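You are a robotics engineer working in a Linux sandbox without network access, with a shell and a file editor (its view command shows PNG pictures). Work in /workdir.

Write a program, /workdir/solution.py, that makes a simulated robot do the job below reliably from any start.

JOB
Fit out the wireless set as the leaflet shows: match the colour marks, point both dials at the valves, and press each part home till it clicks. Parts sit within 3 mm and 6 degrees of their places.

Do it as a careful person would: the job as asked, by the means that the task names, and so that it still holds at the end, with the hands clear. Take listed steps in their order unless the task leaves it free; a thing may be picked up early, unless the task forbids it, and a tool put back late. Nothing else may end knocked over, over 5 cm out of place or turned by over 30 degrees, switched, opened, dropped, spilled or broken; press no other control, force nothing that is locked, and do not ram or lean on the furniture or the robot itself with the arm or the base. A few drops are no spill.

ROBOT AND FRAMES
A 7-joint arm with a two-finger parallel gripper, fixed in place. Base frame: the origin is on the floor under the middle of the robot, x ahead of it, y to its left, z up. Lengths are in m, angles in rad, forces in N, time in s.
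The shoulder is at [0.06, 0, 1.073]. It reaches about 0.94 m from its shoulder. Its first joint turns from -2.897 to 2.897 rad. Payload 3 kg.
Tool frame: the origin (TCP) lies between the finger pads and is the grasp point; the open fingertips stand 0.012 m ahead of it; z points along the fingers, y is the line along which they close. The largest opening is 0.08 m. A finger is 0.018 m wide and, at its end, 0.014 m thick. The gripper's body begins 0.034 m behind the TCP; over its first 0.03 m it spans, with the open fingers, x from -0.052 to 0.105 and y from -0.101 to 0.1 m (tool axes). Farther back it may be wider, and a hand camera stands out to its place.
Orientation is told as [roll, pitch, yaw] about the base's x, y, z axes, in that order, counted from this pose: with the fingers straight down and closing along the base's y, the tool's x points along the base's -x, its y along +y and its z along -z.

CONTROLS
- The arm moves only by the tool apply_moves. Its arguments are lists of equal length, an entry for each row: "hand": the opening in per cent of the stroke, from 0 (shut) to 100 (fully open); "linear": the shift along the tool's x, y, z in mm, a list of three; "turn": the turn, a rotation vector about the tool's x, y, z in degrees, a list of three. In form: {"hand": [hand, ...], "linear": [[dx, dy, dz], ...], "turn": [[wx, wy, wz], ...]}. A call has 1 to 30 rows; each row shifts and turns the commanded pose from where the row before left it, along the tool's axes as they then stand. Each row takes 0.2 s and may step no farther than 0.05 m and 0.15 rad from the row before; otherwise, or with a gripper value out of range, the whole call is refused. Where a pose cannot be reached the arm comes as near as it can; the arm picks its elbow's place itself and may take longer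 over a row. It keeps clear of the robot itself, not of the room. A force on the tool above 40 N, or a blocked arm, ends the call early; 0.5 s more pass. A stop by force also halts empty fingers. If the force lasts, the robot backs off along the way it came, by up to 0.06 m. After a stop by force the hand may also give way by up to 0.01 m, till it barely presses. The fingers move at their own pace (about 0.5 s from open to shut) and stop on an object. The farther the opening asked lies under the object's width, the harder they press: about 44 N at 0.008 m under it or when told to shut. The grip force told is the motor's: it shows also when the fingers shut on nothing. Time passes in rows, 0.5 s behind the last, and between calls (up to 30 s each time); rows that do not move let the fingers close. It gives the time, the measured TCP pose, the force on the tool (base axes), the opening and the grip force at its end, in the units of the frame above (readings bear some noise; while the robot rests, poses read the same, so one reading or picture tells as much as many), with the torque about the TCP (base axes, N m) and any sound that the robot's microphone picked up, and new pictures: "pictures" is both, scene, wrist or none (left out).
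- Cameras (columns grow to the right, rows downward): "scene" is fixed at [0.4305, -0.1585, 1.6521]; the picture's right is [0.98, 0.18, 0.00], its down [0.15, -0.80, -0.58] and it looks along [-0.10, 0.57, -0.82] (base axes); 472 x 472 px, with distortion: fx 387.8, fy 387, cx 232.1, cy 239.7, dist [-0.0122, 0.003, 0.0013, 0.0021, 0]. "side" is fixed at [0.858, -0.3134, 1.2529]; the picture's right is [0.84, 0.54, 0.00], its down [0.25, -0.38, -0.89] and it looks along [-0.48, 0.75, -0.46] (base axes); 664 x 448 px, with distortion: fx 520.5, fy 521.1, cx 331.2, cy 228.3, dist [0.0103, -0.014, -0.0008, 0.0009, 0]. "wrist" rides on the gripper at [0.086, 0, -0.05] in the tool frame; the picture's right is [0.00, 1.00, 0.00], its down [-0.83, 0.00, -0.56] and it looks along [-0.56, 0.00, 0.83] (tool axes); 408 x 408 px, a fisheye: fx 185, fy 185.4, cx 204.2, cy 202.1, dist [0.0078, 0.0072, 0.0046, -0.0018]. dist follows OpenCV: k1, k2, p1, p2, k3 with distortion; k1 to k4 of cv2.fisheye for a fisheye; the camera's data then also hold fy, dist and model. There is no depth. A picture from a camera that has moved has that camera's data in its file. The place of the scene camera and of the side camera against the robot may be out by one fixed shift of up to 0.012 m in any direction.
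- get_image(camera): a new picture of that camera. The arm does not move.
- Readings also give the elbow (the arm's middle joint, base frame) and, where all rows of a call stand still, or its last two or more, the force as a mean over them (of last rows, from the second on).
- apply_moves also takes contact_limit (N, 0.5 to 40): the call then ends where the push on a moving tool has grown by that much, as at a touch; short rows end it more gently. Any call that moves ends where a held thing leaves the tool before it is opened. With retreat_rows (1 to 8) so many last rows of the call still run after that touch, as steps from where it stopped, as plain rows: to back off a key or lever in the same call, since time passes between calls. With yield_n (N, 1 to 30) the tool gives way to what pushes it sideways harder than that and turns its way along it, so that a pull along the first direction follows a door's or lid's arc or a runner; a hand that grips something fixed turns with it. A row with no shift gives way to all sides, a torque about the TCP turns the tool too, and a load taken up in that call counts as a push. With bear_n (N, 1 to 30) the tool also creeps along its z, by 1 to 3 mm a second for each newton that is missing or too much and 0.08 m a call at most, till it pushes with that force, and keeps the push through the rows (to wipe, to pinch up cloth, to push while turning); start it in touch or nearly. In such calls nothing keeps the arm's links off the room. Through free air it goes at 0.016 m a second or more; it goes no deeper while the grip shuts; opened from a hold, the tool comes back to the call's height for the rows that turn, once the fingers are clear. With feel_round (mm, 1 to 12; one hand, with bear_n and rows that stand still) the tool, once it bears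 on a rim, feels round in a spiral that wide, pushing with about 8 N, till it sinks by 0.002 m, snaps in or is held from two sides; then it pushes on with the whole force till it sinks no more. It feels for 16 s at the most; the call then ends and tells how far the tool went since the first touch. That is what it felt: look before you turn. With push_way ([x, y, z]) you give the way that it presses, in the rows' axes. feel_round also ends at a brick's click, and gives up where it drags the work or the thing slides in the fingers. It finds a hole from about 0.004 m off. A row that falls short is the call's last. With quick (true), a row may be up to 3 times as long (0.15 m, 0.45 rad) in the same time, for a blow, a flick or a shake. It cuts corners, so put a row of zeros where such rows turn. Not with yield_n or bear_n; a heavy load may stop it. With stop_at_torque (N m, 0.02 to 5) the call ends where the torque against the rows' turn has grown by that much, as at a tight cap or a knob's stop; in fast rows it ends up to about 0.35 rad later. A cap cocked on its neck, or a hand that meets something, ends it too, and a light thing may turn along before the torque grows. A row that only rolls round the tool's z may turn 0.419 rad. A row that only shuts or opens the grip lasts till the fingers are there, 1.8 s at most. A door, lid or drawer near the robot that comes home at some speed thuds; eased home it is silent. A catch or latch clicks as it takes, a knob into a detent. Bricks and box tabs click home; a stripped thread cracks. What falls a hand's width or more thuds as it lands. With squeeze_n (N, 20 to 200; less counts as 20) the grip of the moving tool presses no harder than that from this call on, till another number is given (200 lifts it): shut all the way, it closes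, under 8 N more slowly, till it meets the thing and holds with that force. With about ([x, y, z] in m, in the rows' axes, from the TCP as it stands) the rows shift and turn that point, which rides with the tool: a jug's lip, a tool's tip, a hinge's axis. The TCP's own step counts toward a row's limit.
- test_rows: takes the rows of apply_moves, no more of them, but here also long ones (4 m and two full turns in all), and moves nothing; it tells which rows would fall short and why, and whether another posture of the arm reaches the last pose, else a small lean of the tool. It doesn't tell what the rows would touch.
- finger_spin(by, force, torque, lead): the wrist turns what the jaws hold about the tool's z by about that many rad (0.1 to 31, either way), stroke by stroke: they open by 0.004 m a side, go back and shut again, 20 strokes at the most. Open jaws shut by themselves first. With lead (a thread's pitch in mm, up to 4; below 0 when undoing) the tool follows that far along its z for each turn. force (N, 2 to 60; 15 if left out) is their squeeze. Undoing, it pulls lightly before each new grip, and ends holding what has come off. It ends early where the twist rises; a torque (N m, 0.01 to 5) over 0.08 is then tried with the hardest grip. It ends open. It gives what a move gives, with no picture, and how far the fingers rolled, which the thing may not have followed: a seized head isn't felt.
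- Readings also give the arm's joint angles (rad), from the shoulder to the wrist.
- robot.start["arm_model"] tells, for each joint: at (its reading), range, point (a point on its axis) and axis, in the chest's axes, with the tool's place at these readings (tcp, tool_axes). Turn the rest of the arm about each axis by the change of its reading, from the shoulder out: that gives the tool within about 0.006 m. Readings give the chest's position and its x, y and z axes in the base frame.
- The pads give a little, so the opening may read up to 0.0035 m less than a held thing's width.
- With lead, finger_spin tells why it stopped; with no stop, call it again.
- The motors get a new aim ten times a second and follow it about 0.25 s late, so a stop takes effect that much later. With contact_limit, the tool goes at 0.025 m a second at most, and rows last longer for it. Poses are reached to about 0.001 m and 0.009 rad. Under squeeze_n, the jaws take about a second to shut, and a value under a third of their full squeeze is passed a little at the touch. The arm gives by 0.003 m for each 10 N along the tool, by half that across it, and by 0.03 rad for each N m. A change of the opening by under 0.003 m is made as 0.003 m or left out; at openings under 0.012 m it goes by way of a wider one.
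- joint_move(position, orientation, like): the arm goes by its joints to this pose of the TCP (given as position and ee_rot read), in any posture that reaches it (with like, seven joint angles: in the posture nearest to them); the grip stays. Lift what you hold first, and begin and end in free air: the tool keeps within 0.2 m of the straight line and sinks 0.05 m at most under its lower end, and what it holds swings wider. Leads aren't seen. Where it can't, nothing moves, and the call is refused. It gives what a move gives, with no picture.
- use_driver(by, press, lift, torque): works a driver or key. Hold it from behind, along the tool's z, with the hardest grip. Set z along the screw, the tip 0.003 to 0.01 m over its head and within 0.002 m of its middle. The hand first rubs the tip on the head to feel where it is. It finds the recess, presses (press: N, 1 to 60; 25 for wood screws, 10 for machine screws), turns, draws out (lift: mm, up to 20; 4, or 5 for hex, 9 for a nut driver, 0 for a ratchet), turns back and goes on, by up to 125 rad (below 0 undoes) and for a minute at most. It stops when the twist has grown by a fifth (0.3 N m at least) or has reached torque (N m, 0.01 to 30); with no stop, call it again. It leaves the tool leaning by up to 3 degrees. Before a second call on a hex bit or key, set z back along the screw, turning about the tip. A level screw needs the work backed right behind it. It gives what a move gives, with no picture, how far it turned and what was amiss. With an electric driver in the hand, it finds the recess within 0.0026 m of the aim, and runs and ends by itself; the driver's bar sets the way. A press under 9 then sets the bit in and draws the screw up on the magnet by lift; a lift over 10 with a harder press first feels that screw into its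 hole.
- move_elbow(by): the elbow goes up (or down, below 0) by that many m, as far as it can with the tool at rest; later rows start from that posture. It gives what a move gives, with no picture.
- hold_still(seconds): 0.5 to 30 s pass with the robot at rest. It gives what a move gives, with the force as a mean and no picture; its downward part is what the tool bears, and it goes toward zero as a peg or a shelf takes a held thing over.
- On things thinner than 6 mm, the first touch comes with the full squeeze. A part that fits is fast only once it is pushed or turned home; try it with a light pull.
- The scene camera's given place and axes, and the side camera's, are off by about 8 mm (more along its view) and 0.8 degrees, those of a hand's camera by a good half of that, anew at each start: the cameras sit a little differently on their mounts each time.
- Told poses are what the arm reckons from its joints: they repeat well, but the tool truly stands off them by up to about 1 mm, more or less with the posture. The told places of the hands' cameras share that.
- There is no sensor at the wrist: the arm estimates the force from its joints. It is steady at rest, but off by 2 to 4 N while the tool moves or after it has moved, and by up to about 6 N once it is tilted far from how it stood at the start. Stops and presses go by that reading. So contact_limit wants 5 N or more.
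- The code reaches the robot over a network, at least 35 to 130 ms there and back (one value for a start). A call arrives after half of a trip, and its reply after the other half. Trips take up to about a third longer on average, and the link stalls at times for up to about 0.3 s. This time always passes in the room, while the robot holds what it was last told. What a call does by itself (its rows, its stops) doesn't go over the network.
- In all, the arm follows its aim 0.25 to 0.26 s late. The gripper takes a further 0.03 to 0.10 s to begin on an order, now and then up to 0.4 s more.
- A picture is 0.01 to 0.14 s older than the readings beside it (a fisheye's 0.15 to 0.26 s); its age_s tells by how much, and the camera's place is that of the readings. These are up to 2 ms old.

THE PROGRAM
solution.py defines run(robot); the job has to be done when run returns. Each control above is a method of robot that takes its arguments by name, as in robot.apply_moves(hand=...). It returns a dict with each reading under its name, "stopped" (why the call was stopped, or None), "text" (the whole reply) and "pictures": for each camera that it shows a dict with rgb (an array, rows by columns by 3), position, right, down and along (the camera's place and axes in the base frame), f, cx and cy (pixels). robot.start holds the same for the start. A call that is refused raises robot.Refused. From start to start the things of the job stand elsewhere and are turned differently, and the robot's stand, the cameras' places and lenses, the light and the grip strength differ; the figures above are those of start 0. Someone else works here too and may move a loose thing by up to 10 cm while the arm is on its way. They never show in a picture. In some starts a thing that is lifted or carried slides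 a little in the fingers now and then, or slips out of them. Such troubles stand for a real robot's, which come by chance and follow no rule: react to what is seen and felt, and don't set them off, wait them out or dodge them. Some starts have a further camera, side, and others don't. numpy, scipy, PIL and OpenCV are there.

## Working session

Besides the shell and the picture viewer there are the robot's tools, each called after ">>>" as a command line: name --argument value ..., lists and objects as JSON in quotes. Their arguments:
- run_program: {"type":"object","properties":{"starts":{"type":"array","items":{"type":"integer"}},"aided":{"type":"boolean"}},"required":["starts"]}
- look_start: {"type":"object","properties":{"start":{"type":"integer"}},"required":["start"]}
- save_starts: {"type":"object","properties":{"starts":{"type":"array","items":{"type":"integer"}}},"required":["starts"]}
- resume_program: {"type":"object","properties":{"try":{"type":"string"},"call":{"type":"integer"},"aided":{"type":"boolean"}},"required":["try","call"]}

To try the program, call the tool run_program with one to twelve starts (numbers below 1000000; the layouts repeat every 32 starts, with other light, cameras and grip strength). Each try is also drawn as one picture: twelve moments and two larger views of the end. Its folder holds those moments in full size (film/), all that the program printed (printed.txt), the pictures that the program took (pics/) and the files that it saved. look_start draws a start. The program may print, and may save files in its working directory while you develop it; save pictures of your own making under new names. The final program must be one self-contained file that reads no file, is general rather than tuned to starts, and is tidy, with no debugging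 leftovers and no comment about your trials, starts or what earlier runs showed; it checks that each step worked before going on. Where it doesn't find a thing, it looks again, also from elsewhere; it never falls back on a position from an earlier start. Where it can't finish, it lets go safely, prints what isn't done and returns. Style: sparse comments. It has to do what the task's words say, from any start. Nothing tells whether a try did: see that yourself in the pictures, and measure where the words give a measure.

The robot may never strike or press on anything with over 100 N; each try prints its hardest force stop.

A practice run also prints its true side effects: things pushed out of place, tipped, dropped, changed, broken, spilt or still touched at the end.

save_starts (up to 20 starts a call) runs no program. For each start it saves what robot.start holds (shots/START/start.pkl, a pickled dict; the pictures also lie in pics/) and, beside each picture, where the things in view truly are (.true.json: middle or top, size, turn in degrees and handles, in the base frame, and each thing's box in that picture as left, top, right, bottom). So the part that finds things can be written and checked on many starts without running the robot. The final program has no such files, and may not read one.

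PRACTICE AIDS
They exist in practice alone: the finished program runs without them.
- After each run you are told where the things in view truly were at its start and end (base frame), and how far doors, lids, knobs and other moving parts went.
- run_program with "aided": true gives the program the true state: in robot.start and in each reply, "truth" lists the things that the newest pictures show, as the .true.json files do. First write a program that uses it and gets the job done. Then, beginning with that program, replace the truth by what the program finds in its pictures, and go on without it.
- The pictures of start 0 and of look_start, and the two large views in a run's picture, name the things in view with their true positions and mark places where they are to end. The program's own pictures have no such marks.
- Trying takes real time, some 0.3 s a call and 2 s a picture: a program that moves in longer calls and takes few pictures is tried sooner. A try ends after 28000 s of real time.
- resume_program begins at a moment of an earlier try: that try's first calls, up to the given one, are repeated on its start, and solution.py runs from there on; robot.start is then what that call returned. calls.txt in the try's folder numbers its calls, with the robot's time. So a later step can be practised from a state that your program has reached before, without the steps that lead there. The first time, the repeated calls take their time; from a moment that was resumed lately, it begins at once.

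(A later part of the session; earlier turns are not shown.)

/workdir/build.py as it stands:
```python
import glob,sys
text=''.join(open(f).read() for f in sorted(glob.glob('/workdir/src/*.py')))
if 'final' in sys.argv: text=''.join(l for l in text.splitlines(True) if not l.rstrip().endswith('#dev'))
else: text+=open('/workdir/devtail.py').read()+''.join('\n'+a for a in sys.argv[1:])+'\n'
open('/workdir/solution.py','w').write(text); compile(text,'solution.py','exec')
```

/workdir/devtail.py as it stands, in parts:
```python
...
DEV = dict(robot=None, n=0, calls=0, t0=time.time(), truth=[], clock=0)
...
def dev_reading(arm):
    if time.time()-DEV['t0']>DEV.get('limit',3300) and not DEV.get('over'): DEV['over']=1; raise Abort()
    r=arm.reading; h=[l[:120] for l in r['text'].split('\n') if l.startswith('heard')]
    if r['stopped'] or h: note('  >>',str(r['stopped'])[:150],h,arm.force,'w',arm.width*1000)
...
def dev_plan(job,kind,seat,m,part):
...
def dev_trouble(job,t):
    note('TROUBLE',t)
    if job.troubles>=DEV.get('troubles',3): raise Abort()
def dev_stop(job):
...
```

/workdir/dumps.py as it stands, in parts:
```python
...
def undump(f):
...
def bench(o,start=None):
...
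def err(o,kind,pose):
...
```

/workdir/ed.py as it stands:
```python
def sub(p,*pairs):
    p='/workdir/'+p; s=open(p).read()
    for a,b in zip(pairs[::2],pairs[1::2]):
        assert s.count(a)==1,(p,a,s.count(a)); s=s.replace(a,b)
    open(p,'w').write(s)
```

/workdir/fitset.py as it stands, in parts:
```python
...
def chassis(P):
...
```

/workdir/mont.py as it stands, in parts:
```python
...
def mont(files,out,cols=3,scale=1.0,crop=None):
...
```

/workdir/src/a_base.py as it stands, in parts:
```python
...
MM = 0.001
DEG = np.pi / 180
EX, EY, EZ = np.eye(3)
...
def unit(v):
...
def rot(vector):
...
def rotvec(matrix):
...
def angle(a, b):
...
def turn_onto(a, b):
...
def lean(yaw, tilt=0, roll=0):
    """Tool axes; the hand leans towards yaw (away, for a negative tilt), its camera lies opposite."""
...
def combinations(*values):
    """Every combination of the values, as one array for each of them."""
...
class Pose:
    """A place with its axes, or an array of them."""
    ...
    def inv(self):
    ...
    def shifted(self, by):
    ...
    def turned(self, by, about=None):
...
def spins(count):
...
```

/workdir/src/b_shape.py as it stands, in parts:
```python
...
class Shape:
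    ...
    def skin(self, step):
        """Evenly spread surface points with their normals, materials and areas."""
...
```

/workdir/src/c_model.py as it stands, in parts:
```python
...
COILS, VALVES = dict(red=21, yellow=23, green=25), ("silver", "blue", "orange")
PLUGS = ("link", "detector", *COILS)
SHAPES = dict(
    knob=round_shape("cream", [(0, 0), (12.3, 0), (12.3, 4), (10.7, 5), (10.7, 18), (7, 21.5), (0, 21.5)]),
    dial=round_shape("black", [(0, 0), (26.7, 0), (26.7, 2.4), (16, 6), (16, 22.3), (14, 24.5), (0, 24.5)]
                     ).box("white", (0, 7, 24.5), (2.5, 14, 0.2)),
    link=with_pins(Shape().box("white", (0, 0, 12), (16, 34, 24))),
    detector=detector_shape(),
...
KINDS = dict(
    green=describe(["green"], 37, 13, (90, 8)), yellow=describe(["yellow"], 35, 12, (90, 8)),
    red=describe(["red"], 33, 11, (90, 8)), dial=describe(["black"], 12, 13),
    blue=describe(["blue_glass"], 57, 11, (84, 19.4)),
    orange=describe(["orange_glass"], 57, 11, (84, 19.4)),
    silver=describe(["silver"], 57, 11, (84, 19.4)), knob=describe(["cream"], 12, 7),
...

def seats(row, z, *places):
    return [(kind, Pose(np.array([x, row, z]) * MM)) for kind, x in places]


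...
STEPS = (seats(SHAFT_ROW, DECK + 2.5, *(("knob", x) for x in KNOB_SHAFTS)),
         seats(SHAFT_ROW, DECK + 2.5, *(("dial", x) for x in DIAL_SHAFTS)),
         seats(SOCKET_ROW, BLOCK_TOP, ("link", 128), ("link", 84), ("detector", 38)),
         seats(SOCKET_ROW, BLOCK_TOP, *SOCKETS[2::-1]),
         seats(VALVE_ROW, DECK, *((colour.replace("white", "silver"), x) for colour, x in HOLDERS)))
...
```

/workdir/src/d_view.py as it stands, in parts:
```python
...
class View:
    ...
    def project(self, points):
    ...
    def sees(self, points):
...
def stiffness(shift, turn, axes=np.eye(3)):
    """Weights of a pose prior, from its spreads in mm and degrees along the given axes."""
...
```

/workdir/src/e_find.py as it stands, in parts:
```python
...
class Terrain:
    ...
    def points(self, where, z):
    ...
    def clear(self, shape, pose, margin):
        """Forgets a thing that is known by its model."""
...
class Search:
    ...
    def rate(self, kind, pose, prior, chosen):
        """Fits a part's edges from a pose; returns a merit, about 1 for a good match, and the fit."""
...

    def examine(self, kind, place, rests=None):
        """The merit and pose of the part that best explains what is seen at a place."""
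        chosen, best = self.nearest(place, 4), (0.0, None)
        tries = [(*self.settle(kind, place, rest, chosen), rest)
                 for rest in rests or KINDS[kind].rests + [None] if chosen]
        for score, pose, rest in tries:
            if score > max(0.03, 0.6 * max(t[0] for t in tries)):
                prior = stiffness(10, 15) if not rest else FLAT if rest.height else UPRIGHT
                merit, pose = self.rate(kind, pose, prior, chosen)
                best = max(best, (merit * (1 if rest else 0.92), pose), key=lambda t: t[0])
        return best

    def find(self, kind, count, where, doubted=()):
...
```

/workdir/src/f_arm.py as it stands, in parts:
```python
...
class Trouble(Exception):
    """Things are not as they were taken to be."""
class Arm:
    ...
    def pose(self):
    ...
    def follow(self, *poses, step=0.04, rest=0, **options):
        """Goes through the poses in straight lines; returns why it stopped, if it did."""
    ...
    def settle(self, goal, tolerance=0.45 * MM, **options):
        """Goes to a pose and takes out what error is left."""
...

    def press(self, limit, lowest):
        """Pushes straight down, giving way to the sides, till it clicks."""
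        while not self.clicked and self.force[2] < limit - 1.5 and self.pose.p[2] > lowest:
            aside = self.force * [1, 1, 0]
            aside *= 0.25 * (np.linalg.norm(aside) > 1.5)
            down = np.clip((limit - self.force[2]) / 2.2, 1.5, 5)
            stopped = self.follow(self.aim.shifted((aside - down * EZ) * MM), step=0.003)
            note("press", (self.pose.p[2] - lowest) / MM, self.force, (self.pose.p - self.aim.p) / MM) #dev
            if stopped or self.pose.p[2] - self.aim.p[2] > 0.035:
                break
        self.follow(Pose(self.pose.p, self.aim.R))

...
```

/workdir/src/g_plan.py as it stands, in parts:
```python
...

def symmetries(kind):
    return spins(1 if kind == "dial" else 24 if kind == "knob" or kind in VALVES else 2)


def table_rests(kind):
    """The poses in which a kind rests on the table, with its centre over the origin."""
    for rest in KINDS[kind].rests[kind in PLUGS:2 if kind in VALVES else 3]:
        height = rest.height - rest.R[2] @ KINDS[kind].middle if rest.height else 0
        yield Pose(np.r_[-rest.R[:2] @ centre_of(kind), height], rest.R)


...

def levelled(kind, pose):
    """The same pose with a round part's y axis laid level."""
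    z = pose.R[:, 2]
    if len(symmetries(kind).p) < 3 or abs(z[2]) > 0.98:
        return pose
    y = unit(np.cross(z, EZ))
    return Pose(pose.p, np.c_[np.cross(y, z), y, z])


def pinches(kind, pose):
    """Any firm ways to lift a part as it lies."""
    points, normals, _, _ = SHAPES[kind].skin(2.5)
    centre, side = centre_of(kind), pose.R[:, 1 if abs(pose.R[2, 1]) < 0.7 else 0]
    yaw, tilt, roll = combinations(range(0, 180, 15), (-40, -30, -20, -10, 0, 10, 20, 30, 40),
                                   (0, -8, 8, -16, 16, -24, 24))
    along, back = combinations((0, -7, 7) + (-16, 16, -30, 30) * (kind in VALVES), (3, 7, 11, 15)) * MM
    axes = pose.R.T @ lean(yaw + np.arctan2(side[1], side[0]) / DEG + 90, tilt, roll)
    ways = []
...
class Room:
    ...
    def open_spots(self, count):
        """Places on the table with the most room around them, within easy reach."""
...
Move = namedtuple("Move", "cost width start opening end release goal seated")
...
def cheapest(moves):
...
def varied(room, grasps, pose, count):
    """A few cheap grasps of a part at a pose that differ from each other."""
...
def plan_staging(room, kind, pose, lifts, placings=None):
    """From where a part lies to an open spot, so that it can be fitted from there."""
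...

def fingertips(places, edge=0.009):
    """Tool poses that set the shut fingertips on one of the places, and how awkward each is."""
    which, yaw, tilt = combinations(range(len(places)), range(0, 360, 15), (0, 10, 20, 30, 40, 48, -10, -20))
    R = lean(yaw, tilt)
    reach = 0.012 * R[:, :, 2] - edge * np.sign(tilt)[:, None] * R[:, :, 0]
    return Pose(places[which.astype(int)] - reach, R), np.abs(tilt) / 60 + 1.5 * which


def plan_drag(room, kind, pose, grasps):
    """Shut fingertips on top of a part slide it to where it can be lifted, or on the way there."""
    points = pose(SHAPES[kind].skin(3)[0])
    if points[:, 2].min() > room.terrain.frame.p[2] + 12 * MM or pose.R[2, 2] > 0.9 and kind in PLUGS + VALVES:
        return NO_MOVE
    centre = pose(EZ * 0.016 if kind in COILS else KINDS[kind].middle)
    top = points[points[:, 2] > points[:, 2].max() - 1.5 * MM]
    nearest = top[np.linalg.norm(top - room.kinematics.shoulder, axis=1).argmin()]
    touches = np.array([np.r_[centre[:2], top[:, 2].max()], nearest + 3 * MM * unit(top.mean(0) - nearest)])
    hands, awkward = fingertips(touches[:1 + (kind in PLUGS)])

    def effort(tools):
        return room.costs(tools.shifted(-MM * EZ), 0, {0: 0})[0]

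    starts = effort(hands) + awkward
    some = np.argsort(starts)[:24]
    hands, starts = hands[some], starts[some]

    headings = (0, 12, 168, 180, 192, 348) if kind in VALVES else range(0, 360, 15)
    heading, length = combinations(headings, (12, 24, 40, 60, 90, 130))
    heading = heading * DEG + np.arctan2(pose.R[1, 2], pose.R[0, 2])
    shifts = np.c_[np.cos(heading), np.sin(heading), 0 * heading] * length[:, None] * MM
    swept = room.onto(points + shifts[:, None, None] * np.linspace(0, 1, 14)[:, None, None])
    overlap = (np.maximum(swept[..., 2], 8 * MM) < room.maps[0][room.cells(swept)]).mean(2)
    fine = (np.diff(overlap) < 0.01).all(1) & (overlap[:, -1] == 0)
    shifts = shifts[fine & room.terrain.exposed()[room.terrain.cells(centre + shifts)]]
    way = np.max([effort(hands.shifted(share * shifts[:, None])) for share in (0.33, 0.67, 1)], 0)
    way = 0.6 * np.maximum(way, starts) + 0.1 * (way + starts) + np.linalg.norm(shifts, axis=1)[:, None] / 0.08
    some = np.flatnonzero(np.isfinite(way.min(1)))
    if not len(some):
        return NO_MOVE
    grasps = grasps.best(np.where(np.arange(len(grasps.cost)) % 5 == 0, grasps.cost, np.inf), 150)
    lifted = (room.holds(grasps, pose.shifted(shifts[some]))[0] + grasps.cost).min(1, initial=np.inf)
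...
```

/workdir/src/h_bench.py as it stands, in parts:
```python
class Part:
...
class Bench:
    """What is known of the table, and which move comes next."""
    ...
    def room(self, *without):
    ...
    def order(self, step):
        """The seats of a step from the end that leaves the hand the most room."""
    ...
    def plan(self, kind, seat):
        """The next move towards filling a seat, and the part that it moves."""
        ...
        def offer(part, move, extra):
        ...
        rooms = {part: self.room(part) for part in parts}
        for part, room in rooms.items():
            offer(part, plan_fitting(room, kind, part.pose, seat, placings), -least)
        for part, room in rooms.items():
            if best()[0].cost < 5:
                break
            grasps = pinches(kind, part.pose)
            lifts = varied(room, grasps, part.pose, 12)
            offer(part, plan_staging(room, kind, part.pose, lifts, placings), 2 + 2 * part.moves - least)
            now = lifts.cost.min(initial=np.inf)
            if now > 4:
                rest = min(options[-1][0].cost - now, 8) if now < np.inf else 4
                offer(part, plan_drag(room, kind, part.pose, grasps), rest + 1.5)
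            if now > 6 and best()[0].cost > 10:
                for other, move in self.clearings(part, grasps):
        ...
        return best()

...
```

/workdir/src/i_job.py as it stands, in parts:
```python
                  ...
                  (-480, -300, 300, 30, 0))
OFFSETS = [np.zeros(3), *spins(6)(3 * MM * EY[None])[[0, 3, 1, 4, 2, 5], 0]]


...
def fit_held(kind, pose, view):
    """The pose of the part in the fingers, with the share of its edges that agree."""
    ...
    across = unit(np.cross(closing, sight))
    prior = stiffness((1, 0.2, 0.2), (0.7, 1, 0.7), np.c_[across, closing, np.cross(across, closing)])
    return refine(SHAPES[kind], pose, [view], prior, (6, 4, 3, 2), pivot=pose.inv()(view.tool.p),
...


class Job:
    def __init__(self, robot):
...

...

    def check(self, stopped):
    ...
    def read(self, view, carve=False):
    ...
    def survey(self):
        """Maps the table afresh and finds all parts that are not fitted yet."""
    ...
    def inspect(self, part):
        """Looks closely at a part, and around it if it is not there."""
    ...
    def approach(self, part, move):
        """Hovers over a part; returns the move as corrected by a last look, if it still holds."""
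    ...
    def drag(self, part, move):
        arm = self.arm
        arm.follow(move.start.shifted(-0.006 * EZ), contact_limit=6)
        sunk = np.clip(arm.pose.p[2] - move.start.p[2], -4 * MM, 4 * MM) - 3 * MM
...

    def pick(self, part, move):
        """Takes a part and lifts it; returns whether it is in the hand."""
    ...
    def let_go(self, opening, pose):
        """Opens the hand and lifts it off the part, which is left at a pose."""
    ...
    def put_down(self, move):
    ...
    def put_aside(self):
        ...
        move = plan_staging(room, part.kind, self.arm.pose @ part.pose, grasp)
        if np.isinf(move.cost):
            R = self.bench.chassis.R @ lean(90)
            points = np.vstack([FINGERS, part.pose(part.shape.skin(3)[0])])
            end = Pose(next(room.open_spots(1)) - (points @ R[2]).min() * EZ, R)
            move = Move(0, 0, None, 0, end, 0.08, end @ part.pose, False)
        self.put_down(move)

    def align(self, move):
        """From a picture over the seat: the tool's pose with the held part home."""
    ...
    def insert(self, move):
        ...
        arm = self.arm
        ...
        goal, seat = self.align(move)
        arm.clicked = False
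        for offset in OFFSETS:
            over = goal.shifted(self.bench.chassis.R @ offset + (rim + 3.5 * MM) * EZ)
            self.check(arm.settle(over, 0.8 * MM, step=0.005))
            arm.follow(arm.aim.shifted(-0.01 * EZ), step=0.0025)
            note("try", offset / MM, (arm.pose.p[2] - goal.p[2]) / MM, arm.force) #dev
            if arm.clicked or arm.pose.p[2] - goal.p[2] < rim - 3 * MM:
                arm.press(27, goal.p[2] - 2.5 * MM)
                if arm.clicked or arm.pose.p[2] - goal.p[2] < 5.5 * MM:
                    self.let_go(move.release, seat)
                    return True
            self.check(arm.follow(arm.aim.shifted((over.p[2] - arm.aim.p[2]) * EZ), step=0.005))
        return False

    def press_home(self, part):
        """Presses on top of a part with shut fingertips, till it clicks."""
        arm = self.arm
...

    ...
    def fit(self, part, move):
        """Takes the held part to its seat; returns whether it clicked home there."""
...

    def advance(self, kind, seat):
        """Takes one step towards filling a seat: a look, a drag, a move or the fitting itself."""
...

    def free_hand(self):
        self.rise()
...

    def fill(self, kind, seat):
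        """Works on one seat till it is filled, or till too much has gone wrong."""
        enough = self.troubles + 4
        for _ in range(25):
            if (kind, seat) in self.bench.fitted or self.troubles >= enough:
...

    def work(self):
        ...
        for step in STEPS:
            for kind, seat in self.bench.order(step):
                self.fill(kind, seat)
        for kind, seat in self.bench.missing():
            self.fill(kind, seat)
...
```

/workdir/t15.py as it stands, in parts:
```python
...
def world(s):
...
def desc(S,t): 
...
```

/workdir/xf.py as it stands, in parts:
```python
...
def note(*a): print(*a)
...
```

```bash
cd /workdir; cut -c1-330 runs/020_start3/printed.txt
```

```text
OFF (2.5, 0) [ 2.7  0.4 11.7] [-4.4  2.2  9.8]
  felt [-0.2  0.9  0.7] [ 0.9 -0.8  0.3] [-1.8  3.2  2.3] real 37 sim 7.9 stopped in row 1: it sank and bears again, or is held from two sides; the commanded pose is now the measured one
    ['mean force: [-2.1, 2.82, 7.57]', 'the tool went since the first touch: [0.0006, 0.0032, -0.0109]', 'stopped in row 1: it sank and bears again, or is held from two sides; the commanded pose is now the measured one']
  true [ 1.4 -0.2  0.3] 0
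  true [1.6 0.5 0.4] 0
OFF (0, 3) [-0.1  3.2 11.3] [-6.   3.5  9.4]
  felt [-1.9  0.7  0.6] [ 0.2 -1.   0.4] [-3.1  2.7  2.9] real 19 sim 4.4 stopped in row 1: it sank and bears again, or is held from two sides; the commanded pose is now the measured one
    ['mean force: [-3.42, 3.31, 7.39]', 'the tool went since the first touch: [-0.0025, 0.0016, -0.0108]', 'stopped in row 1: it sank and bears again, or is held from two sides; the commanded pose is now the measured one']
  true [ 1.9 -0.1  0.3] 2
  true [ 2.2 -0.2  1. ] 2
OFF (-3, 2) [-2.8  2.1  8.3] [-3.6  2.6  1.1]
  felt [-1.5  1.5  0.5] [0.1 0.3 1. ] [-2.8  3.1  0.1] real 34 sim 7.5 stopped in row 1: it sank and bears again, or is held from two sides; the commanded pose is now the measured one
    ['mean force: [-3.45, 3.24, 7.1]', 'the tool went since the first touch: [-0.0004, -0.0012, 0.0003]', 'stopped in row 1: it sank and bears again, or is held from two sides; the commanded pose is now the measured one']
  true [1.5 0.3 0.4] 2
  true [ 2.  -0.1  0.5] 2
OFF (0, -4) [ 0.2 -3.4 11.2] [-3.4  2.5  7.9]
  felt [0.3 0.9 0.2] [ 0.5 -0.7  0.1] [-2.5  2.7  1.2] real 36 sim 7.7 stopped in row 1: it sank and bears again, or is held from two sides; the commanded pose is now the measured one
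    ['mean force: [-2.58, 3.19, 6.88]', 'the tool went since the first touch: [0.0043, -0.0001, -0.0107]', 'stopped in row 1: it sank and bears again, or is held from two sides; the commanded pose is now the measured one']
  true [ 0.8 -0.2  0.8] 2
  true [1.5 0.3 0.8] 2
OFF (4, 4) [ 4.1  3.8 11. ] [-4.6  1.8  7.5]
  felt [-1.2  1.3 -0.2] [ 0.6 -0.5 -1. ] [-2.1  3.1  2.2] real 82 sim 17.9 stopped in row 1: it sank and bears again, or is held from two sides; the commanded pose is now the measured one
    ['mean force: [-2.25, 2.72, 7.82]', 'the tool went since the first touch: [-0.0027, 0.0055, -0.0112]', 'stopped in row 1: it sank and bears again, or is held from two sides; the commanded pose is now the measured one']
  true [ 2.3 -0.4  1.2] 1
  true [2.1 0.1 1.9] 1
OFF (-2, -2) [-2.  -2.2 10.4] [-4.6  1.1  9.5]
  felt [-0.8  0.7 -1.9] [-0.3 -0.7  0.5] [-2.8  2.8  2.4] real 21 sim 4.9 stopped in row 1: it sank and bears again, or is held from two sides; the commanded pose is now the measured one
    ['mean force: [-3.31, 2.58, 9.56]', 'the tool went since the first touch: [0.0029, -0.0013, -0.0123]', 'heard: snap', 'stopped in row 1: it sank and bears again, or is held from two sides; the commanded pose is now the measured one']
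  true [ 1.7 -0.   1.8] 0
```

```bash
cd /workdir; cat > /tmp/e1.py <<'E'
from ed import sub
sub('src/f_arm.py','''    def press(self, limit, lowest):''','''    def feel(self):
        """Bears down and feels round in a spiral for a hole."""
        self.follow(rest=1, bear_n=15, feel_round=7, push_way=(-self.aim.R[2]).tolist())
        self.aim = self.pose

    def press(self, limit, lowest):''')
s=open('src/i_job.py').read()
a=s.index('        arm.clicked = False\n        for offset in OFFSETS'); b=s.index('    def press_home')
s=s[:a]+'''        arm.clicked = False
        self.check(arm.settle(goal.shifted((rim + 3.5 * MM) * EZ), 0.8 * MM, step=0.005))
        arm.follow(arm.aim.shifted(-0.01 * EZ), step=0.0025)
        note("try", (arm.pose.p[2] - goal.p[2]) / MM, arm.force) #dev
        if not arm.clicked and arm.pose.p[2] - goal.p[2] > rim - (3 if kind in VALVES else 4.5) * MM:
            arm.feel()
            note("felt", (arm.pose.p - goal.p) @ self.bench.chassis.R / MM, arm.force) #dev
        if arm.clicked or arm.pose.p[2] - goal.p[2] < rim - 2 * MM:
            arm.press(27, goal.p[2] - 3.5 * MM)
        self.check(None)
        if arm.clicked or arm.pose.p[2] - goal.p[2] < 5.5 * MM:
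            self.let_go(move.release, seat)
            return True
        return False

'''+s[b:]
s=s.replace('''        arm = self.arm
        rim = 9.5 * MM if self.held.kind in ("knob", "dial") else 12.5 * MM''','''        arm, kind = self.arm, self.held.kind
        rim = 9.5 * MM if kind in ("knob", "dial") else 12.5 * MM''')
s=s.replace('''OFFSETS = [np.zeros(3), *spins(6)(3 * MM * EY[None])[[0, 3, 1, 4, 2, 5], 0]]\n''','')
s=s.replace('''    prior = stiffness((1, 0.2, 0.2), (0.7, 1, 0.7), np.c_[across, closing, np.cross(across, closing)])''','''    axes = np.c_[across, closing, np.cross(across, closing)]
    prior = stiffness((1, 0.2, 0.2), (0.5, 0.08 if kind in COILS else 0.5, 0.5), axes)''')
open('src/i_job.py','w').write(s)
E
python3 /tmp/e1.py 2>&1 || (cp /tmp/e1.py . && python3 e1.py); cat t30.py | head -40; cat t22.py; cat dev.py
```

```text
from dumps import *
def backing(view, shape, pose, poses, others=(), blur_=0, s=0.12, pe=0.5):
    edges = Edges(view, shape, pose, others)
    g=edges.distinct
    P,A,T=edges.points[g],edges.across[g],edges.tangents[g]
    px=np.linalg.norm(pose(P)-view.pose.p,axis=1)[:,None]/view.focal[0]
    root=np.sqrt(view.image+0.03)
    if blur_: root=blur(root,blur_)
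    c=[sample(root,view.project(poses(P+k*px*A))) for k in np.array([-3,-1,1,3])*(1.1+blur_)]
    d=[np.tanh(np.linalg.norm(b-a,axis=2)/s) for a,b in zip(c,c[1:])]
    return (d[1]-pe*np.minimum(d[0],d[2])).mean(1)
rng=np.random.default_rng(0)
for f in sorted(glob.glob('runs/017*/d*align.pkl')):
    o=undump(f); v=o.views[0]; T=v.tool; sh=SHAPES[o.kind]
    x,z,t=combinations(np.arange(-8,8.1,1),np.arange(-8,8.1,1),np.arange(-15,15.1,3))
    poses=T@Pose(np.c_[x,0*x,z]*MM,rot(t[:,None]*DEG*EY))@(T.inv()@o.pose)
    t0=time.time(); sc=backing(v,sh,o.pose,poses); i=sc.argmax()
    dist=np.linalg.norm(poses(sh.skin(7)[0])-o.pose(sh.skin(7)[0]),axis=2).max(1)/MM
    print(o.name,o.kind,'best %.2f'%sc[i],x[i],z[i],t[i],'near %.2f far %.2f'%(sc[dist<2].max(),sc[dist>4].max()),err(o,o.kind,o.pose),err(o,o.kind,poses[i]),'%.1f'%(time.time()-t0))
from t15 import *
for s in [int(a) for a in sys.argv[1:]] or STARTS:
    S,G,K,loose=world(s); B=Bench(K,S); B.terrain=G; B.loose=[Part(*a) for a in loose]; t0=time.time(); n=0
    out=[f'start {s} shoulder {(S.inv()(K.shoulder)/MM).round()[:2]}']
    for step in STEPS:
        for k,seat in B.order(step):
            for i in range(6):
                m,part=B.plan(k,seat); n+=1
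                if np.isinf(m.cost):
                    out.append(f'   FAIL {k} {seat.p[0]} {[(S.inv()(p.middle)/MM).round() for p in B.loose if p.kind==k]} place {B.room().placings(k,S@seat).cost.min(initial=99):.1f}'); B.loose.remove([p for p in B.loose if p.kind==k][0]); break
                what='fit' if m.seated else 'drag' if m.opening==0 else 'stage' if part.kind==k else 'park'
                pc=B.room(part).costs(m.end[None],m.release,{0:0})[0][0]; sc=B.room(part).costs(m.start[None],m.opening,{0:0})[0][0]
                if what in("drag","park") or max(pc,sc)>4: out.append(f'   {what} {part.kind} {(S.inv()(part.middle)/MM).round()[:2]}->{(S.inv()(m.goal(KINDS[part.kind].middle))/MM).round()[:2]} c{m.cost:.1f} pick {sc:.1f}{desc(S,m.start)} place {pc:.1f}{desc(S,m.end)}')
                if m.seated: B.loose.remove(part); break
                part.pose=levelled(part.kind,m.goal); part.moves+=1
            B.fitted.append((k,seat))
    print('\n'.join(out),'\n   moves',n,'t',round(time.time()-t0),flush=True)
import glob,json,sys,pickle,time
def load(names=None):
    g=sys._getframe(1).f_globals
    for f in sorted(glob.glob('/workdir/src/*.py')):
        if names is None or f.split('/')[-1][0] in names: exec(compile(open(f).read(),f,'exec'),g)
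    g['np'].set_printoptions(precision=4,suppress=True,linewidth=150)
import numpy as np, cv2
from mont import mont
def picture(f):
    d=json.load(open(f.replace('.png','.json'))); d['rgb']=cv2.imread(f)[...,::-1].copy(); return d
def draw(view,sets,scale=3,pad=12,box=None):
    """sets: list of (pixels, colour)"""
    P=np.vstack([s[0] for s in sets]+[np.zeros((0,2))])
    if box is None:
        if not len(P): P=np.array([[204,204.]])
        lo=np.maximum(P.min(0)-pad,0).astype(int);hi=np.minimum(P.max(0)+pad,view.rgb.shape[1::-1]).astype(int)
    else: lo,hi=np.array(box[:2]),np.array(box[2:])
    im=cv2.resize(view.rgb[lo[1]:hi[1],lo[0]:hi[0],::-1],None,fx=scale,fy=scale,interpolation=cv2.INTER_CUBIC)
    for px,c in sets:
        for u in ((px-lo+.5)*scale-.5).round().astype(int): cv2.circle(im,(int(u[0]),int(u[1])),1 if scale>3 else 0,c,-1)
    return im
```

```bash
cd /workdir; rm -f e1.py; grep -n "def feel" src/f_arm.py; cat > t33.py <<'E'
from dumps import *
import re
src=open('src/i_job.py').read(); exec(src[:src.index('class Job')])
for f in sorted(glob.glob('runs/018*/d*align.pkl')):
    o=undump(f); v=o.views[0]
    if o.kind not in COILS: continue
    p,sh=fit_held(o.kind,o.pose,v); R=v.tool.R
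    print(o.name,o.kind,'%.2f'%sh,'d',(p.p-o.pose.p)@R/MM,rotvec(p.R@o.pose.R.T)@R/DEG,'model',err(o,o.kind,o.pose),'fit',err(o,o.kind,p))
E
python3 t33.py; cat t15.py | head -50
```

```text
142:    def feel(self):
018/11:0480 green 0.76 d [0.8 0.1 0.9] [ 0.2 -0.  -0.1] model [1.  0.7 1.4] fit [ 0.1 -0.1  1.7]
018/11:0533 yellow 0.89 d [ 1.3 -0.1  1.5] [-0.1 -0.   0.1] model [ 1.2  1.  -1.4] fit [-0.1 -0.4 -1. ]
018/11:0585 yellow 0.87 d [ 0.7 -0.3  0.7] [ 0.2 -0.  -0. ] model [ 0.8  1.1 -0.5] fit [ 0.2  0.2 -0.2]
018/11:0617 red 0.74 d [ 0.5 -0.   0.7] [ 0.2  0.  -0.1] model [ 0.4  0.1 -1.2] fit [-0.2 -0.5 -1.1]
018/11:0668 red 0.95 d [1.3 0.1 1.5] [ 0.1 -0.  -0.1] model [0.4 0.9 0.8] fit [-1.1 -0.4  0.9]
018/19:0365 green 0.82 d [-0.6 -0.9 -0.9] [ 0.9 -0.  -0.4] model [-0.1  0.1 -0.6] fit [-0.4  0.   0.6]
018/19:0548 yellow 0.67 d [0.5 0.1 0.7] [-0.1 -0.   0. ] model [-0.2  0.3  2.4] fit [ 0.4 -0.3  2.3]
018/19:0613 red 0.93 d [ 0.4 -0.1  0.4] [ 0.2  0.  -0.1] model [-0.5  0.1 -0.6] fit [-0.1 -0.2 -0.5]
018/3:0341 green 0.84 d [ 0.2 -0.2  0.5] [ 0.9  0.1 -0.3] model [ 0.2  1.7 -0. ] fit [ 0.4  1.1 -0. ]
018/3:0411 yellow 0.74 d [ 0.  -0.6  0. ] [ 0.5 -0.  -0.1] model [0.2 1.1 0.1] fit [-0.2  1.2  0.4]
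018/3:0441 red 0.88 d [ 0.5 -0.1  0.7] [ 0.3 -0.  -0.1] model [-0.8  2.   0.9] fit [-0.7  1.1  1.1]
from sv import *
def world(s):
    S,V=survey(s); res,H,B,Tb=pickle.load(open(f'v/found{s}.pkl','rb')); G=Terrain(S); G.height,G.boards,G.table=H,B,Tb
    K=Kinematics(pickle.load(open(f'shots/{s}/start.pkl','rb'))); return S,G,K,[(k,Pose(p,R)) for k,p,R in res]
def canon(k,P):
    if k in VALVES and abs(P.R[2,2])<.95:
        z=P.R[:,2]; y=unit(np.cross(EZ,z)); return Pose(P.p,np.c_[np.cross(y,z),y,z])
    return P
def desc(S,t): 
    if t is None: return '-'
    R=S.R.T@t.R; return '(az%4.0f ln%3.0f cam%+3.0f)'%(np.arctan2(-R[1,2],-R[0,2])/DEG,np.arccos(-R[2,2])/DEG,np.arcsin(R[2,0])/DEG)
if __name__=='__main__':
  for s in [int(a) for a in sys.argv[1:]] or STARTS:
    S,G,K,loose=world(s); done=[(SET,S),(PLINTH,S)]; t0=time.time(); print('start',s,'shoulder',(S.inv()(K.shoulder)/MM).round())
    for step in STEPS:
        for k,seat in step:
            opts=[]
            for part in [p for p in loose if p[0]==k][:1]:
                R=Room(G,done+[(SHAPES[a],b) for a,b in loose if b is not part[1]],K)
                opts.append((*R.transfer(k,canon(*part),S@seat),part,R))
            c,g,pick,place,part,R=min(opts,key=lambda o:o[0]); loose.remove(part); done.append((SHAPES[k],S@seat))
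            if c>4: print('  ',k,seat.p[0],(S.inv()(part[1].p)/MM).round(),'cost %.1f'%c,'pick %.1f'%pick[0],desc(S,pick[1]),'place %.1f'%place[0],desc(S,place[1]),'| any pick %.1f place %.1f'%(min(h[0] for h in R.holds(k,canon(*part))),min(h[0] for h in R.holds(k,S@seat,gaps=(.01,)))))
    print('  t',round(time.time()-t0))
```

```bash
cd /workdir; python3 - <<'E'
from ed import sub
sub('src/e_find.py','''                merit, pose = self.rate(kind, pose, prior, chosen)
                best = max(best, (merit * (1 if rest else 0.92), pose), key=lambda t: t[0])
''','''                merit, pose = self.rate(kind, pose, prior, chosen)
                found = (merit, pose) if rest else (0.92 * merit, self.rested(kind, pose))
                best = max(best, found, key=lambda t: t[0])
''','''    def examine(self, kind, place, rests=None):''','''    def rested(self, kind, pose):
        """The pose laid flat on the table, if it nearly lies so."""
        pose, middle = levelled(kind, pose), pose(KINDS[kind].middle)
        for R, height in KINDS[kind].rests:
            gap = self.table + height - middle[2] if height else np.inf
            if abs(gap) < 4 * MM and angle(pose.R[2], R[2]) < 8 * DEG:
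                return pose.turned(turn_onto(pose.R @ R[2], EZ), middle).shifted(gap * EZ)
        return pose

    def examine(self, kind, place):''','''for rest in rests or KINDS[kind].rests + [None] if chosen]''','''for rest in KINDS[kind].rests + [None] if chosen]''')
s=open('src/g_plan.py').read()
a=s.index('def symmetries(kind):'); b=s.index('def table_rests'); sym=s[a:b]; s=s[:a]+s[b:]
a=s.index('def levelled('); b=s.index('def pinches'); lev=s[a:b]; s=s[:a]+s[b:]
open('src/g_plan.py','w').write(s)
sub('src/c_model.py','def seats(row',sym+lev+'def seats(row')
E
ls runs/015_start24 runs/015_start24/pics | head -60; cat mont.py; python3 t22.py 24 10 25
```

```text
runs/015_start24:
calls.txt
film
film.png
log.txt
pics
printed.txt
solution.py
survey.pkl

runs/015_start24/pics:
000_scene.json
000_scene.png
000_side.json
000_side.png
000_wrist.json
000_wrist.png
003_wrist.json
003_wrist.png
005_wrist.json
005_wrist.png
010_wrist.json
010_wrist.png
014_wrist.json
014_wrist.png
018_wrist.json
018_wrist.png
021_wrist.json
021_wrist.png
023_wrist.json
023_wrist.png
026_wrist.json
026_wrist.png
028_wrist.json
028_wrist.png
031_wrist.json
031_wrist.png
033_wrist.json
033_wrist.png
036_wrist.json
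036_wrist.png
038_wrist.json
038_wrist.png
041_wrist.json
041_wrist.png
042_scene.json
042_scene.png
import sys,cv2,numpy as np
def mont(files,out,cols=3,scale=1.0,crop=None):
    ims=[]
    for f in files:
        a=cv2.imread(f) if isinstance(f,str) else f
        if crop: a=a[crop[1]:crop[3],crop[0]:crop[2]]
        a=cv2.resize(a,None,fx=scale,fy=scale,interpolation=cv2.INTER_CUBIC)
        if isinstance(f,str): cv2.putText(a,f.split('/')[-1][:3],(2,12),0,0.45,(0,255,255),1)
        ims.append(a)
    h=max(a.shape[0] for a in ims);w=max(a.shape[1] for a in ims)
    cols=min(cols,len(ims)); W=np.zeros((h*((len(ims)+cols-1)//cols),w*cols,3),np.uint8)
    for i,a in enumerate(ims): W[i//cols*h:i//cols*h+a.shape[0],i%cols*w:i%cols*w+a.shape[1]]=a
    cv2.imwrite(out,W)
if __name__=='__main__':
    import glob
    d=glob.glob('runs/'+sys.argv[1]+'*')[0]; sc=float(sys.argv[2]); cols=int(sys.argv[3]); crop=None; fs=[]
    for a in sys.argv[4:]:
        if ',' in a: crop=[int(x) for x in a.split(',')]
        else: fs+=sorted(glob.glob(f'{d}/pics/{a}*.png'))
    mont(fs,'v/a.png',cols,sc,crop)
start 24 shoulder [ -28. -716.]
   FAIL link 0.128 [array([ 180., -107.,   16.])] place 0.2
   drag yellow [401. -85.]->[ 410. -214.] c8.8 pick 0.1(az-179 ln  0 cam -0) place 0.0(az-179 ln  0 cam -0) 
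   moves 23 t 62
start 10 shoulder [ -28. -717.]
   drag detector [320.  45.]->[316.  33.] c7.7 pick 0.7(az-120 ln 20 cam+20) place 0.3(az-120 ln 20 cam+20)
   drag link [ 168. -160.]->[ 163. -200.] c6.4 pick 0.3(az  60 ln 10 cam-10) place 0.0(az  60 ln 10 cam-10)
   FAIL red -0.122 [array([300.,  83.,  20.])] place 0.0 
   moves 23 t 51
start 25 shoulder [-125. -718.]
   stage link [211.  86.]->[ 269. -347.] c19.5 pick 9.9(az -91 ln 31 cam-30) place 0.4(az -59 ln 31 cam-30)
   drag green [374.   9.]->[284.   9.] c11.7 pick 0.7(az-120 ln 30 cam+30) place 0.8(az-120 ln 30 cam+30)
   drag silver [-258.  -35.]->[-344.   -8.] c7.5 pick 0.1(az 111 ln  0 cam +0) place 0.1(az 111 ln  0 cam +0) 
   moves 23 t 46
```

```bash
cd /workdir; python3 - <<'E'
from t15 import *
ims=[]
for s,k,at in ((24,'link',(180,-107,16)),(10,'red',(300,83,20)),(25,'link',(211,86,10))):
    S,V=survey(s); _,G,K,loose=world(s); c=S(np.array(at)*MM)
    for kk,P in loose:
        m=P(KINDS[kk].middle)
        if np.linalg.norm(m-c)<0.07: print(s,kk,(S.inv()(m)/MM).round(),'\n',(S.R.T@P.R).round(2))
    vs=sorted([v for v in V if v.sees(c[None])[0]],key=lambda v:np.linalg.norm(v.pose.p-c))[:3]
    for v in vs:
        u=v.project(c).astype(int); lo=np.clip(u-45,0,408-90)
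        ims.append(cv2.resize(v.rgb[lo[1]:lo[1]+90,lo[0]:lo[0]+90,::-1],None,fx=4,fy=4,interpolation=cv2.INTER_CUBIC))
mont(ims,'v/a.png',3)
E
```

```text
24 link [ 180. -107.   16.] 
 [[-0.57  0.   -0.82]
 [-0.03 -1.    0.02]
 [-0.82  0.03  0.57]]
10 red [300.  83.  20.] 
 [[ 0.17  0.11  0.98]
 [-0.99  0.04  0.16]
 [-0.02 -0.99  0.11]]
10 detector [320.  45.   7.] 
 [[-0.06  0.34  0.94]
 [-0.04  0.94 -0.34]
 [-1.   -0.05 -0.05]]
25 link [211.  86.   8.] 
 [[ 0.    0.02  1.  ]
 [-0.    1.   -0.02]
 [-1.   -0.    0.  ]]
```

View /workdir/v/a.png

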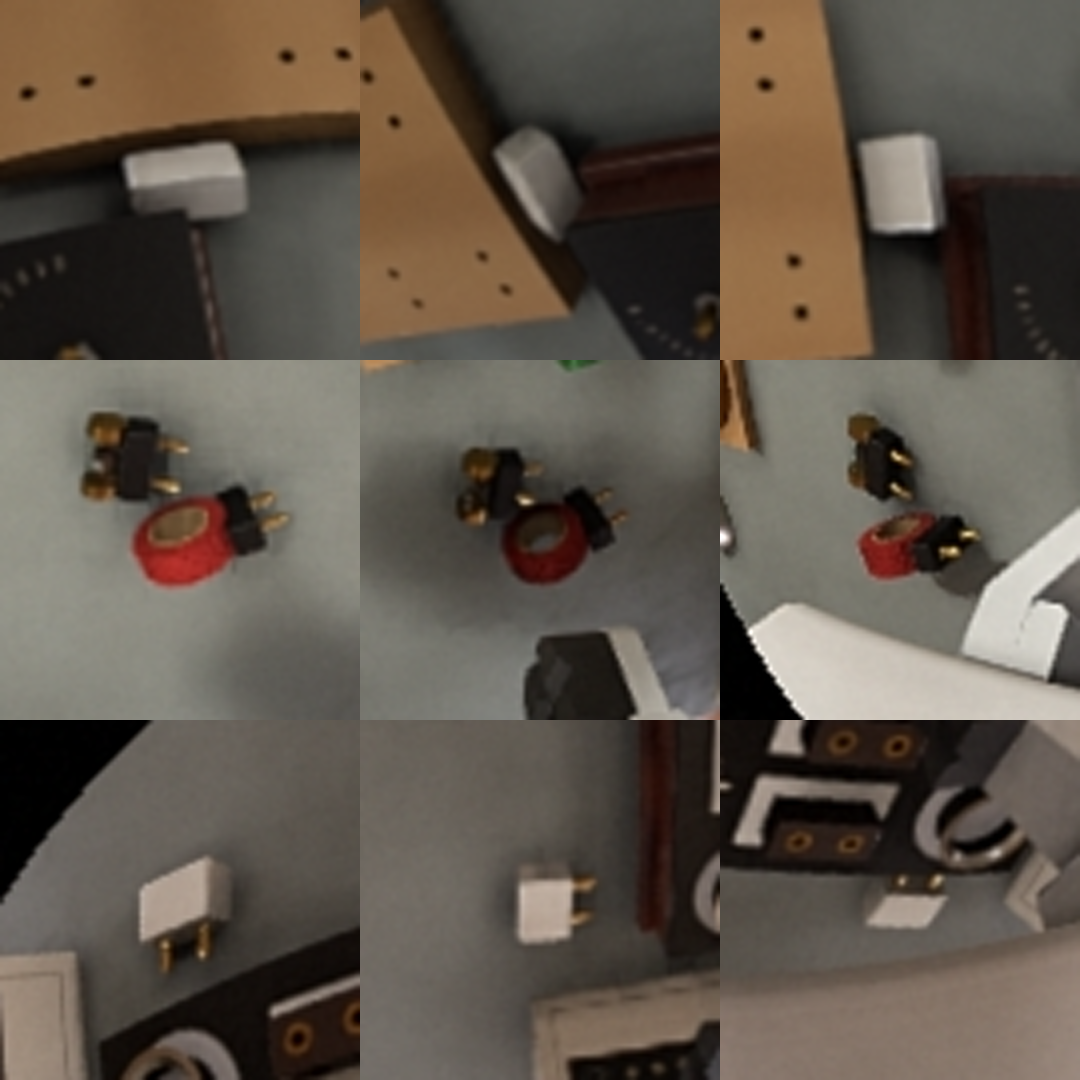

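```bash
cd /workdir; cat > t34.py <<'E'
from t15 import *
np.set_printoptions(precision=2,suppress=True,linewidth=200)
ims=[]
for s,k,at,done in ((24,'link',(180,-107,16),2),(10,'red',(300,83,20),3)):
    S,G,K,loose=world(s); B=Bench(K,S); B.terrain=G; B.loose=[Part(*a) for a in loose]
    for st in STEPS[:done]:
        for kk,seat in st: B.fitted.append((kk,seat)); B.loose=[p for p in B.loose if p.kind!=kk]
    part=min(B.loose,key=lambda p:np.linalg.norm(S.inv()(p.middle)-np.array(at)*MM)); room=B.room(part)
    c=(room.onto(part.middle)/room.cell).astype(int); H=room.height[c[0]-40:c[0]+40,c[1]-40:c[1]+40]
    im=cv2.applyColorMap(np.uint8(np.clip(H.T[::-1]*4000,0,255)),cv2.COLORMAP_JET); im=cv2.resize(im,None,fx=6,fy=6,interpolation=cv2.INTER_NEAREST)
    for p in room.onto(part.pose(part.shape.skin(3)[0]))/room.cell-c+40: cv2.circle(im,(int(p[0]*6),int(480-p[1]*6)),1,(255,255,255),-1)
    ims.append(im)
    g=pinches(k,part.pose); print(s,len(g.cost),'pinches',np.unique((g.width/MM).round(-1)),varied(room,g,part.pose,3).cost, plan_drag(room,k,part.pose,g).cost)
mont(ims,'v/a.png',2)
E
python3 t34.py
```

```text
24 3180 pinches [30. 40. 50.] [] inf
10 1576 pinches [20. 50. 60. 70.] [3.26 3.41 4.8 ] 2.712973239967308
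```

View /workdir/v/a.png

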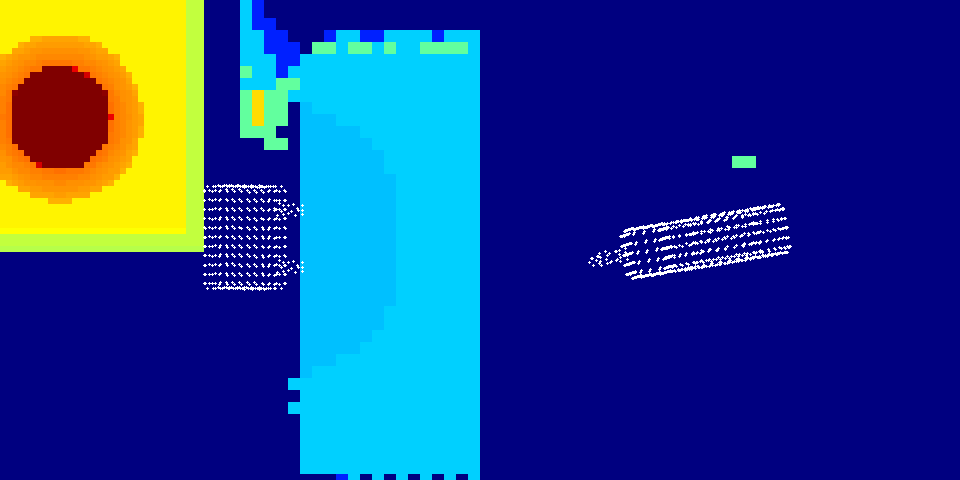

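```bash
cd /workdir; python3 - <<'E'
from ed import sub
sub('src/g_plan.py','''def fingertips(places''','''def plan_tumble(room, kind, pose, lifts):
    """From where a part lies to an open spot, tipped so that it falls towards a way to rest."""
    R = lean(*combinations(range(0, 360, 30), range(-40, 61, 10), (0, -20, 20, -30, 30)))
    rests = np.array([rest.R[2] for rest in table_rests(kind)]) @ symmetries(kind).R
    moves = []
    for spot, (tool, width, cost) in product(list(room.open_spots(2)), zip(*lifts)):
        goals = Pose(R=R) @ tool.inv()
        up = spot - goals(SHAPES[kind].skin(3)[0])[..., 2].min(1)[:, None] * EZ
        askew = np.arccos(np.clip((goals.R[:, 2] @ rests.reshape(-1, 3).T).max(1), -1, 1))
        costs, releases = room.costs(Pose(up, R), width)
        costs += cost + 20 * askew
        i, opening = costs.argmin(), room.costs((pose @ tool)[None], width)[1][0]
        moves.append(Move(costs[i], width, pose @ tool, opening, Pose(up[i], R[i]), releases[i],
                          goals[i].shifted(up[i]), False))
    return cheapest(moves)


def fingertips(places''','''    touches = np.array([np.r_[centre[:2], top[:, 2].max()], nearest + 3 * MM * unit(top.mean(0) - nearest)])
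''','''    centre[2] = points[np.linalg.norm((points - centre)[:, :2], axis=1) < 0.012, 2].max()
    touches = np.array([centre, nearest + 3 * MM * unit(top.mean(0) - nearest)])
''','''(overlap[:, -1] == 0)''','''(overlap[:, -1] <= overlap[:, 0] / 2)''')
sub('src/h_bench.py','''            offer(part, plan_staging(room, kind, part.pose, lifts, placings), 2 + 2 * part.moves - least)
            now = lifts.cost.min(initial=np.inf)
''','''            offer(part, plan_staging(room, kind, part.pose, lifts, placings), 2 + 2 * part.moves - least)
            now, staging = lifts.cost.min(initial=np.inf), options[-1][0].cost
            if np.isinf(staging):
                offer(part, plan_tumble(room, kind, part.pose, lifts), 5)
''','''rest = min(options[-1][0].cost - now, 8) if now < np.inf else 4''','''rest = min(staging - now, 8) if now < np.inf else 4''')
s=open('src/i_job.py').read()
a=s.index('        if np.isinf(move.cost):\n            R = self.bench.chassis.R @ lean(90)'); b=s.index('        self.put_down(move)\n\n    def align')
s=s[:a]+'''        if np.isinf(move.cost):
            move = plan_tumble(room, part.kind, self.arm.pose @ part.pose, grasp)
        if np.isinf(move.cost):
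            raise Trouble(f"no room to lay the {part.kind} down")
'''+s[b:]
a=s.index('    def advance'); b=s.index('    def free_hand')
s=s[:a]+'''    def next_move(self, kind, seat):
        """The next move towards filling a seat and its part; no move, if that needs a look first."""
        bench = self.bench
        move, part = bench.plan(kind, seat)
        for other in bench.loose if np.isinf(move.cost) else ():
            if other.kind == kind:
                if not other.inspected:
                    return None, other
                bench.terrain.clear(other.shape, other.pose, 0.035)  # it may be hemmed in by mere shadows
        if np.isinf(move.cost):
            move, part = bench.plan(kind, seat)
        dev_plan(self, kind, seat, move, part) #dev
        if np.isinf(move.cost):
            raise Trouble("no way to get at one")
        delicate = part.merit < 0.6 or move.cost > 7 or move.seated and kind in COILS
        return None if delicate and not part.inspected else move, part

    def advance(self, kind, seat):
        """Takes one step towards filling a seat: a look, a drag, a move or the fitting itself."""
        move, part = self.next_move(kind, seat)
        if move:
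            move = self.approach(part, move)
            if not move:
                return
            part.moves, part.inspected = part.moves + 1, False
            if not move.width:
                self.drag(part, move)
            elif self.pick(part, move):
                if not move.seated:
                    self.put_down(move)
                    return
                if self.fit(part, move):
                    self.bench.loose.remove(part)
                    self.bench.fitted.append((kind, seat))
                    return
        self.inspect(part)

'''+s[b:]
s=s.replace('''        enough = self.troubles + 4
        for _ in range(25):''','''        enough = self.troubles + 5
        for _ in range(30):''')
s=s.replace('''            for kind, seat in self.bench.order(step):
                self.fill(kind, seat)
''','''            for kind, seat in self.bench.order(step) * 2:
                self.fill(kind, seat)
''')
open('src/i_job.py','w').write(s)
E
cat > t35.py <<'E'
from t15 import *
np.set_printoptions(precision=2,suppress=True,linewidth=200)
S,G,K,loose=world(11)
def lay(k,R):
    P=Pose(R=S.R@rot(EZ*.7)@R); return levelled(k,P.shifted(S(np.array([0,-.25,0]))-P(SHAPES[k].skin(2.5)[0])[:,2].min()*EZ))
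for k,R in (('knob',rot(EY*np.pi)),('knob',rot(EY*96*DEG)),('dial',rot(EY*np.pi)),('dial',rot(EY*118*DEG)),('link',rot(EX*90*DEG)),('link',rot(EY*np.pi)),('detector',rot(EX*90*DEG)),('red',rot(EX*-83*DEG)),('green',rot(EX*-76*DEG))):
    B=Bench(K,S); B.terrain=G; B.loose=[Part(*a) for a in loose if a[0] not in('knob','dial','link','detector',k)]+[Part(k,lay(k,R))]
    seat=[s for st in STEPS for kk,s in st if kk==k][0]; t0=time.time()
    for i in range(3):
        m,part=B.plan(k,seat)
        if np.isinf(m.cost): print(k,'FAIL'); break
        print(k,i,part.kind,'fit' if m.seated else 'drag' if not m.width else 'move','c%.1f w%.0f'%(m.cost,m.width/MM),desc(S,m.start),desc(S,m.end),'up',part.pose.R[2],'->',m.goal.R[2],'%.0fs'%(time.time()-t0))
        if m.seated or k in PLUGS: break
        part.pose=levelled(k,m.goal); part.moves+=1
        if m.goal.R[2,2]>.7: break
E
python3 t35.py
```

```text
knob 0 knob move c41.6 w24 (az -35 ln 30 cam-30) (az-135 ln 50 cam+50) up [-0.  0. -1.] -> [-0.25 -0.95 -0.17] 8s
knob 1 knob move c20.4 w24 (az  45 ln 10 cam-10) (az -45 ln 50 cam+50) up [ 0.98  0.   -0.17] -> [ 0.64 -0.    0.77] 13s
knob 0 knob move c15.5 w25 (az  40 ln 20 cam-20) (az-105 ln 50 cam+50) up [ 0.99  0.   -0.1 ] -> [ 0.44 -0.    0.9 ] 5s
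dial 0 dial move c37.5 w53 (az -20 ln 30 cam-30) (az-135 ln 60 cam+60) up [-0.  0. -1.] -> [-0.5  -0.87 -0.  ] 7s
dial 1 dial fit c4.8 w32 (az  45 ln 30 cam+30) (az-120 ln 60 cam-60) up [-0.5  -0.87 -0.  ] -> [-0.  0.  1.] 8s
dial 0 dial move c19.2 w53 (az  40 ln 30 cam-30) (az-105 ln 50 cam+50) up [-0.88  0.   -0.47] -> [-0.62  0.    0.79] 6s
link 0 link move c13.4 w36 (az  40 ln 20 cam-20) (az-105 ln 50 cam+50) up [ 0.  1. -0.] -> [ 0.94  0.34 -0.  ] 6s
link 0 link move c16.7 w34 (az-140 ln 30 cam+30) (az  15 ln 30 cam-30) up [-0.  0. -1.] -> [ 0.87  0.   -0.5 ] 6s
detector 0 detector move c16.9 w43 (az  40 ln 20 cam-20) (az -45 ln 40 cam+40) up [ 0.  1. -0.] -> [ 0.87  0.5  -0.  ] 5s
red 0 red move c14.3 w67 (az-140 ln 40 cam+40) (az  15 ln 30 cam-30) up [ 0.   -0.99  0.12] -> [-0.94 -0.34  0.04] 8s
green 0 green move c28.1 w16 (az 130 ln 10 cam+10) (az 165 ln 30 cam +0) up [ 0.   -0.97  0.24] -> [ 0.5  -0.79  0.35] 8s
```

```bash
cd /workdir; python3 - <<'E'
from ed import sub
sub('devtail.py',"if time.time()-DEV['t0']>DEV.get('limit',3300) and not DEV.get('over')","if (time.time()-DEV['t0']>DEV.get('limit',12000) or DEV['calls']>DEV.get('most',1400)) and not DEV.get('over')","DEV.get('troubles',3)","DEV.get('troubles',7)")
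E
python3 build.py; python3 -m pyflakes solution.py 2>&1 | head; df -h /workdir | tail -1; du -sh runs
```

```text
python3.13: No module named pyflakes
/dev/vda        252G  2.6G   79G   4% /
995M	runs
```

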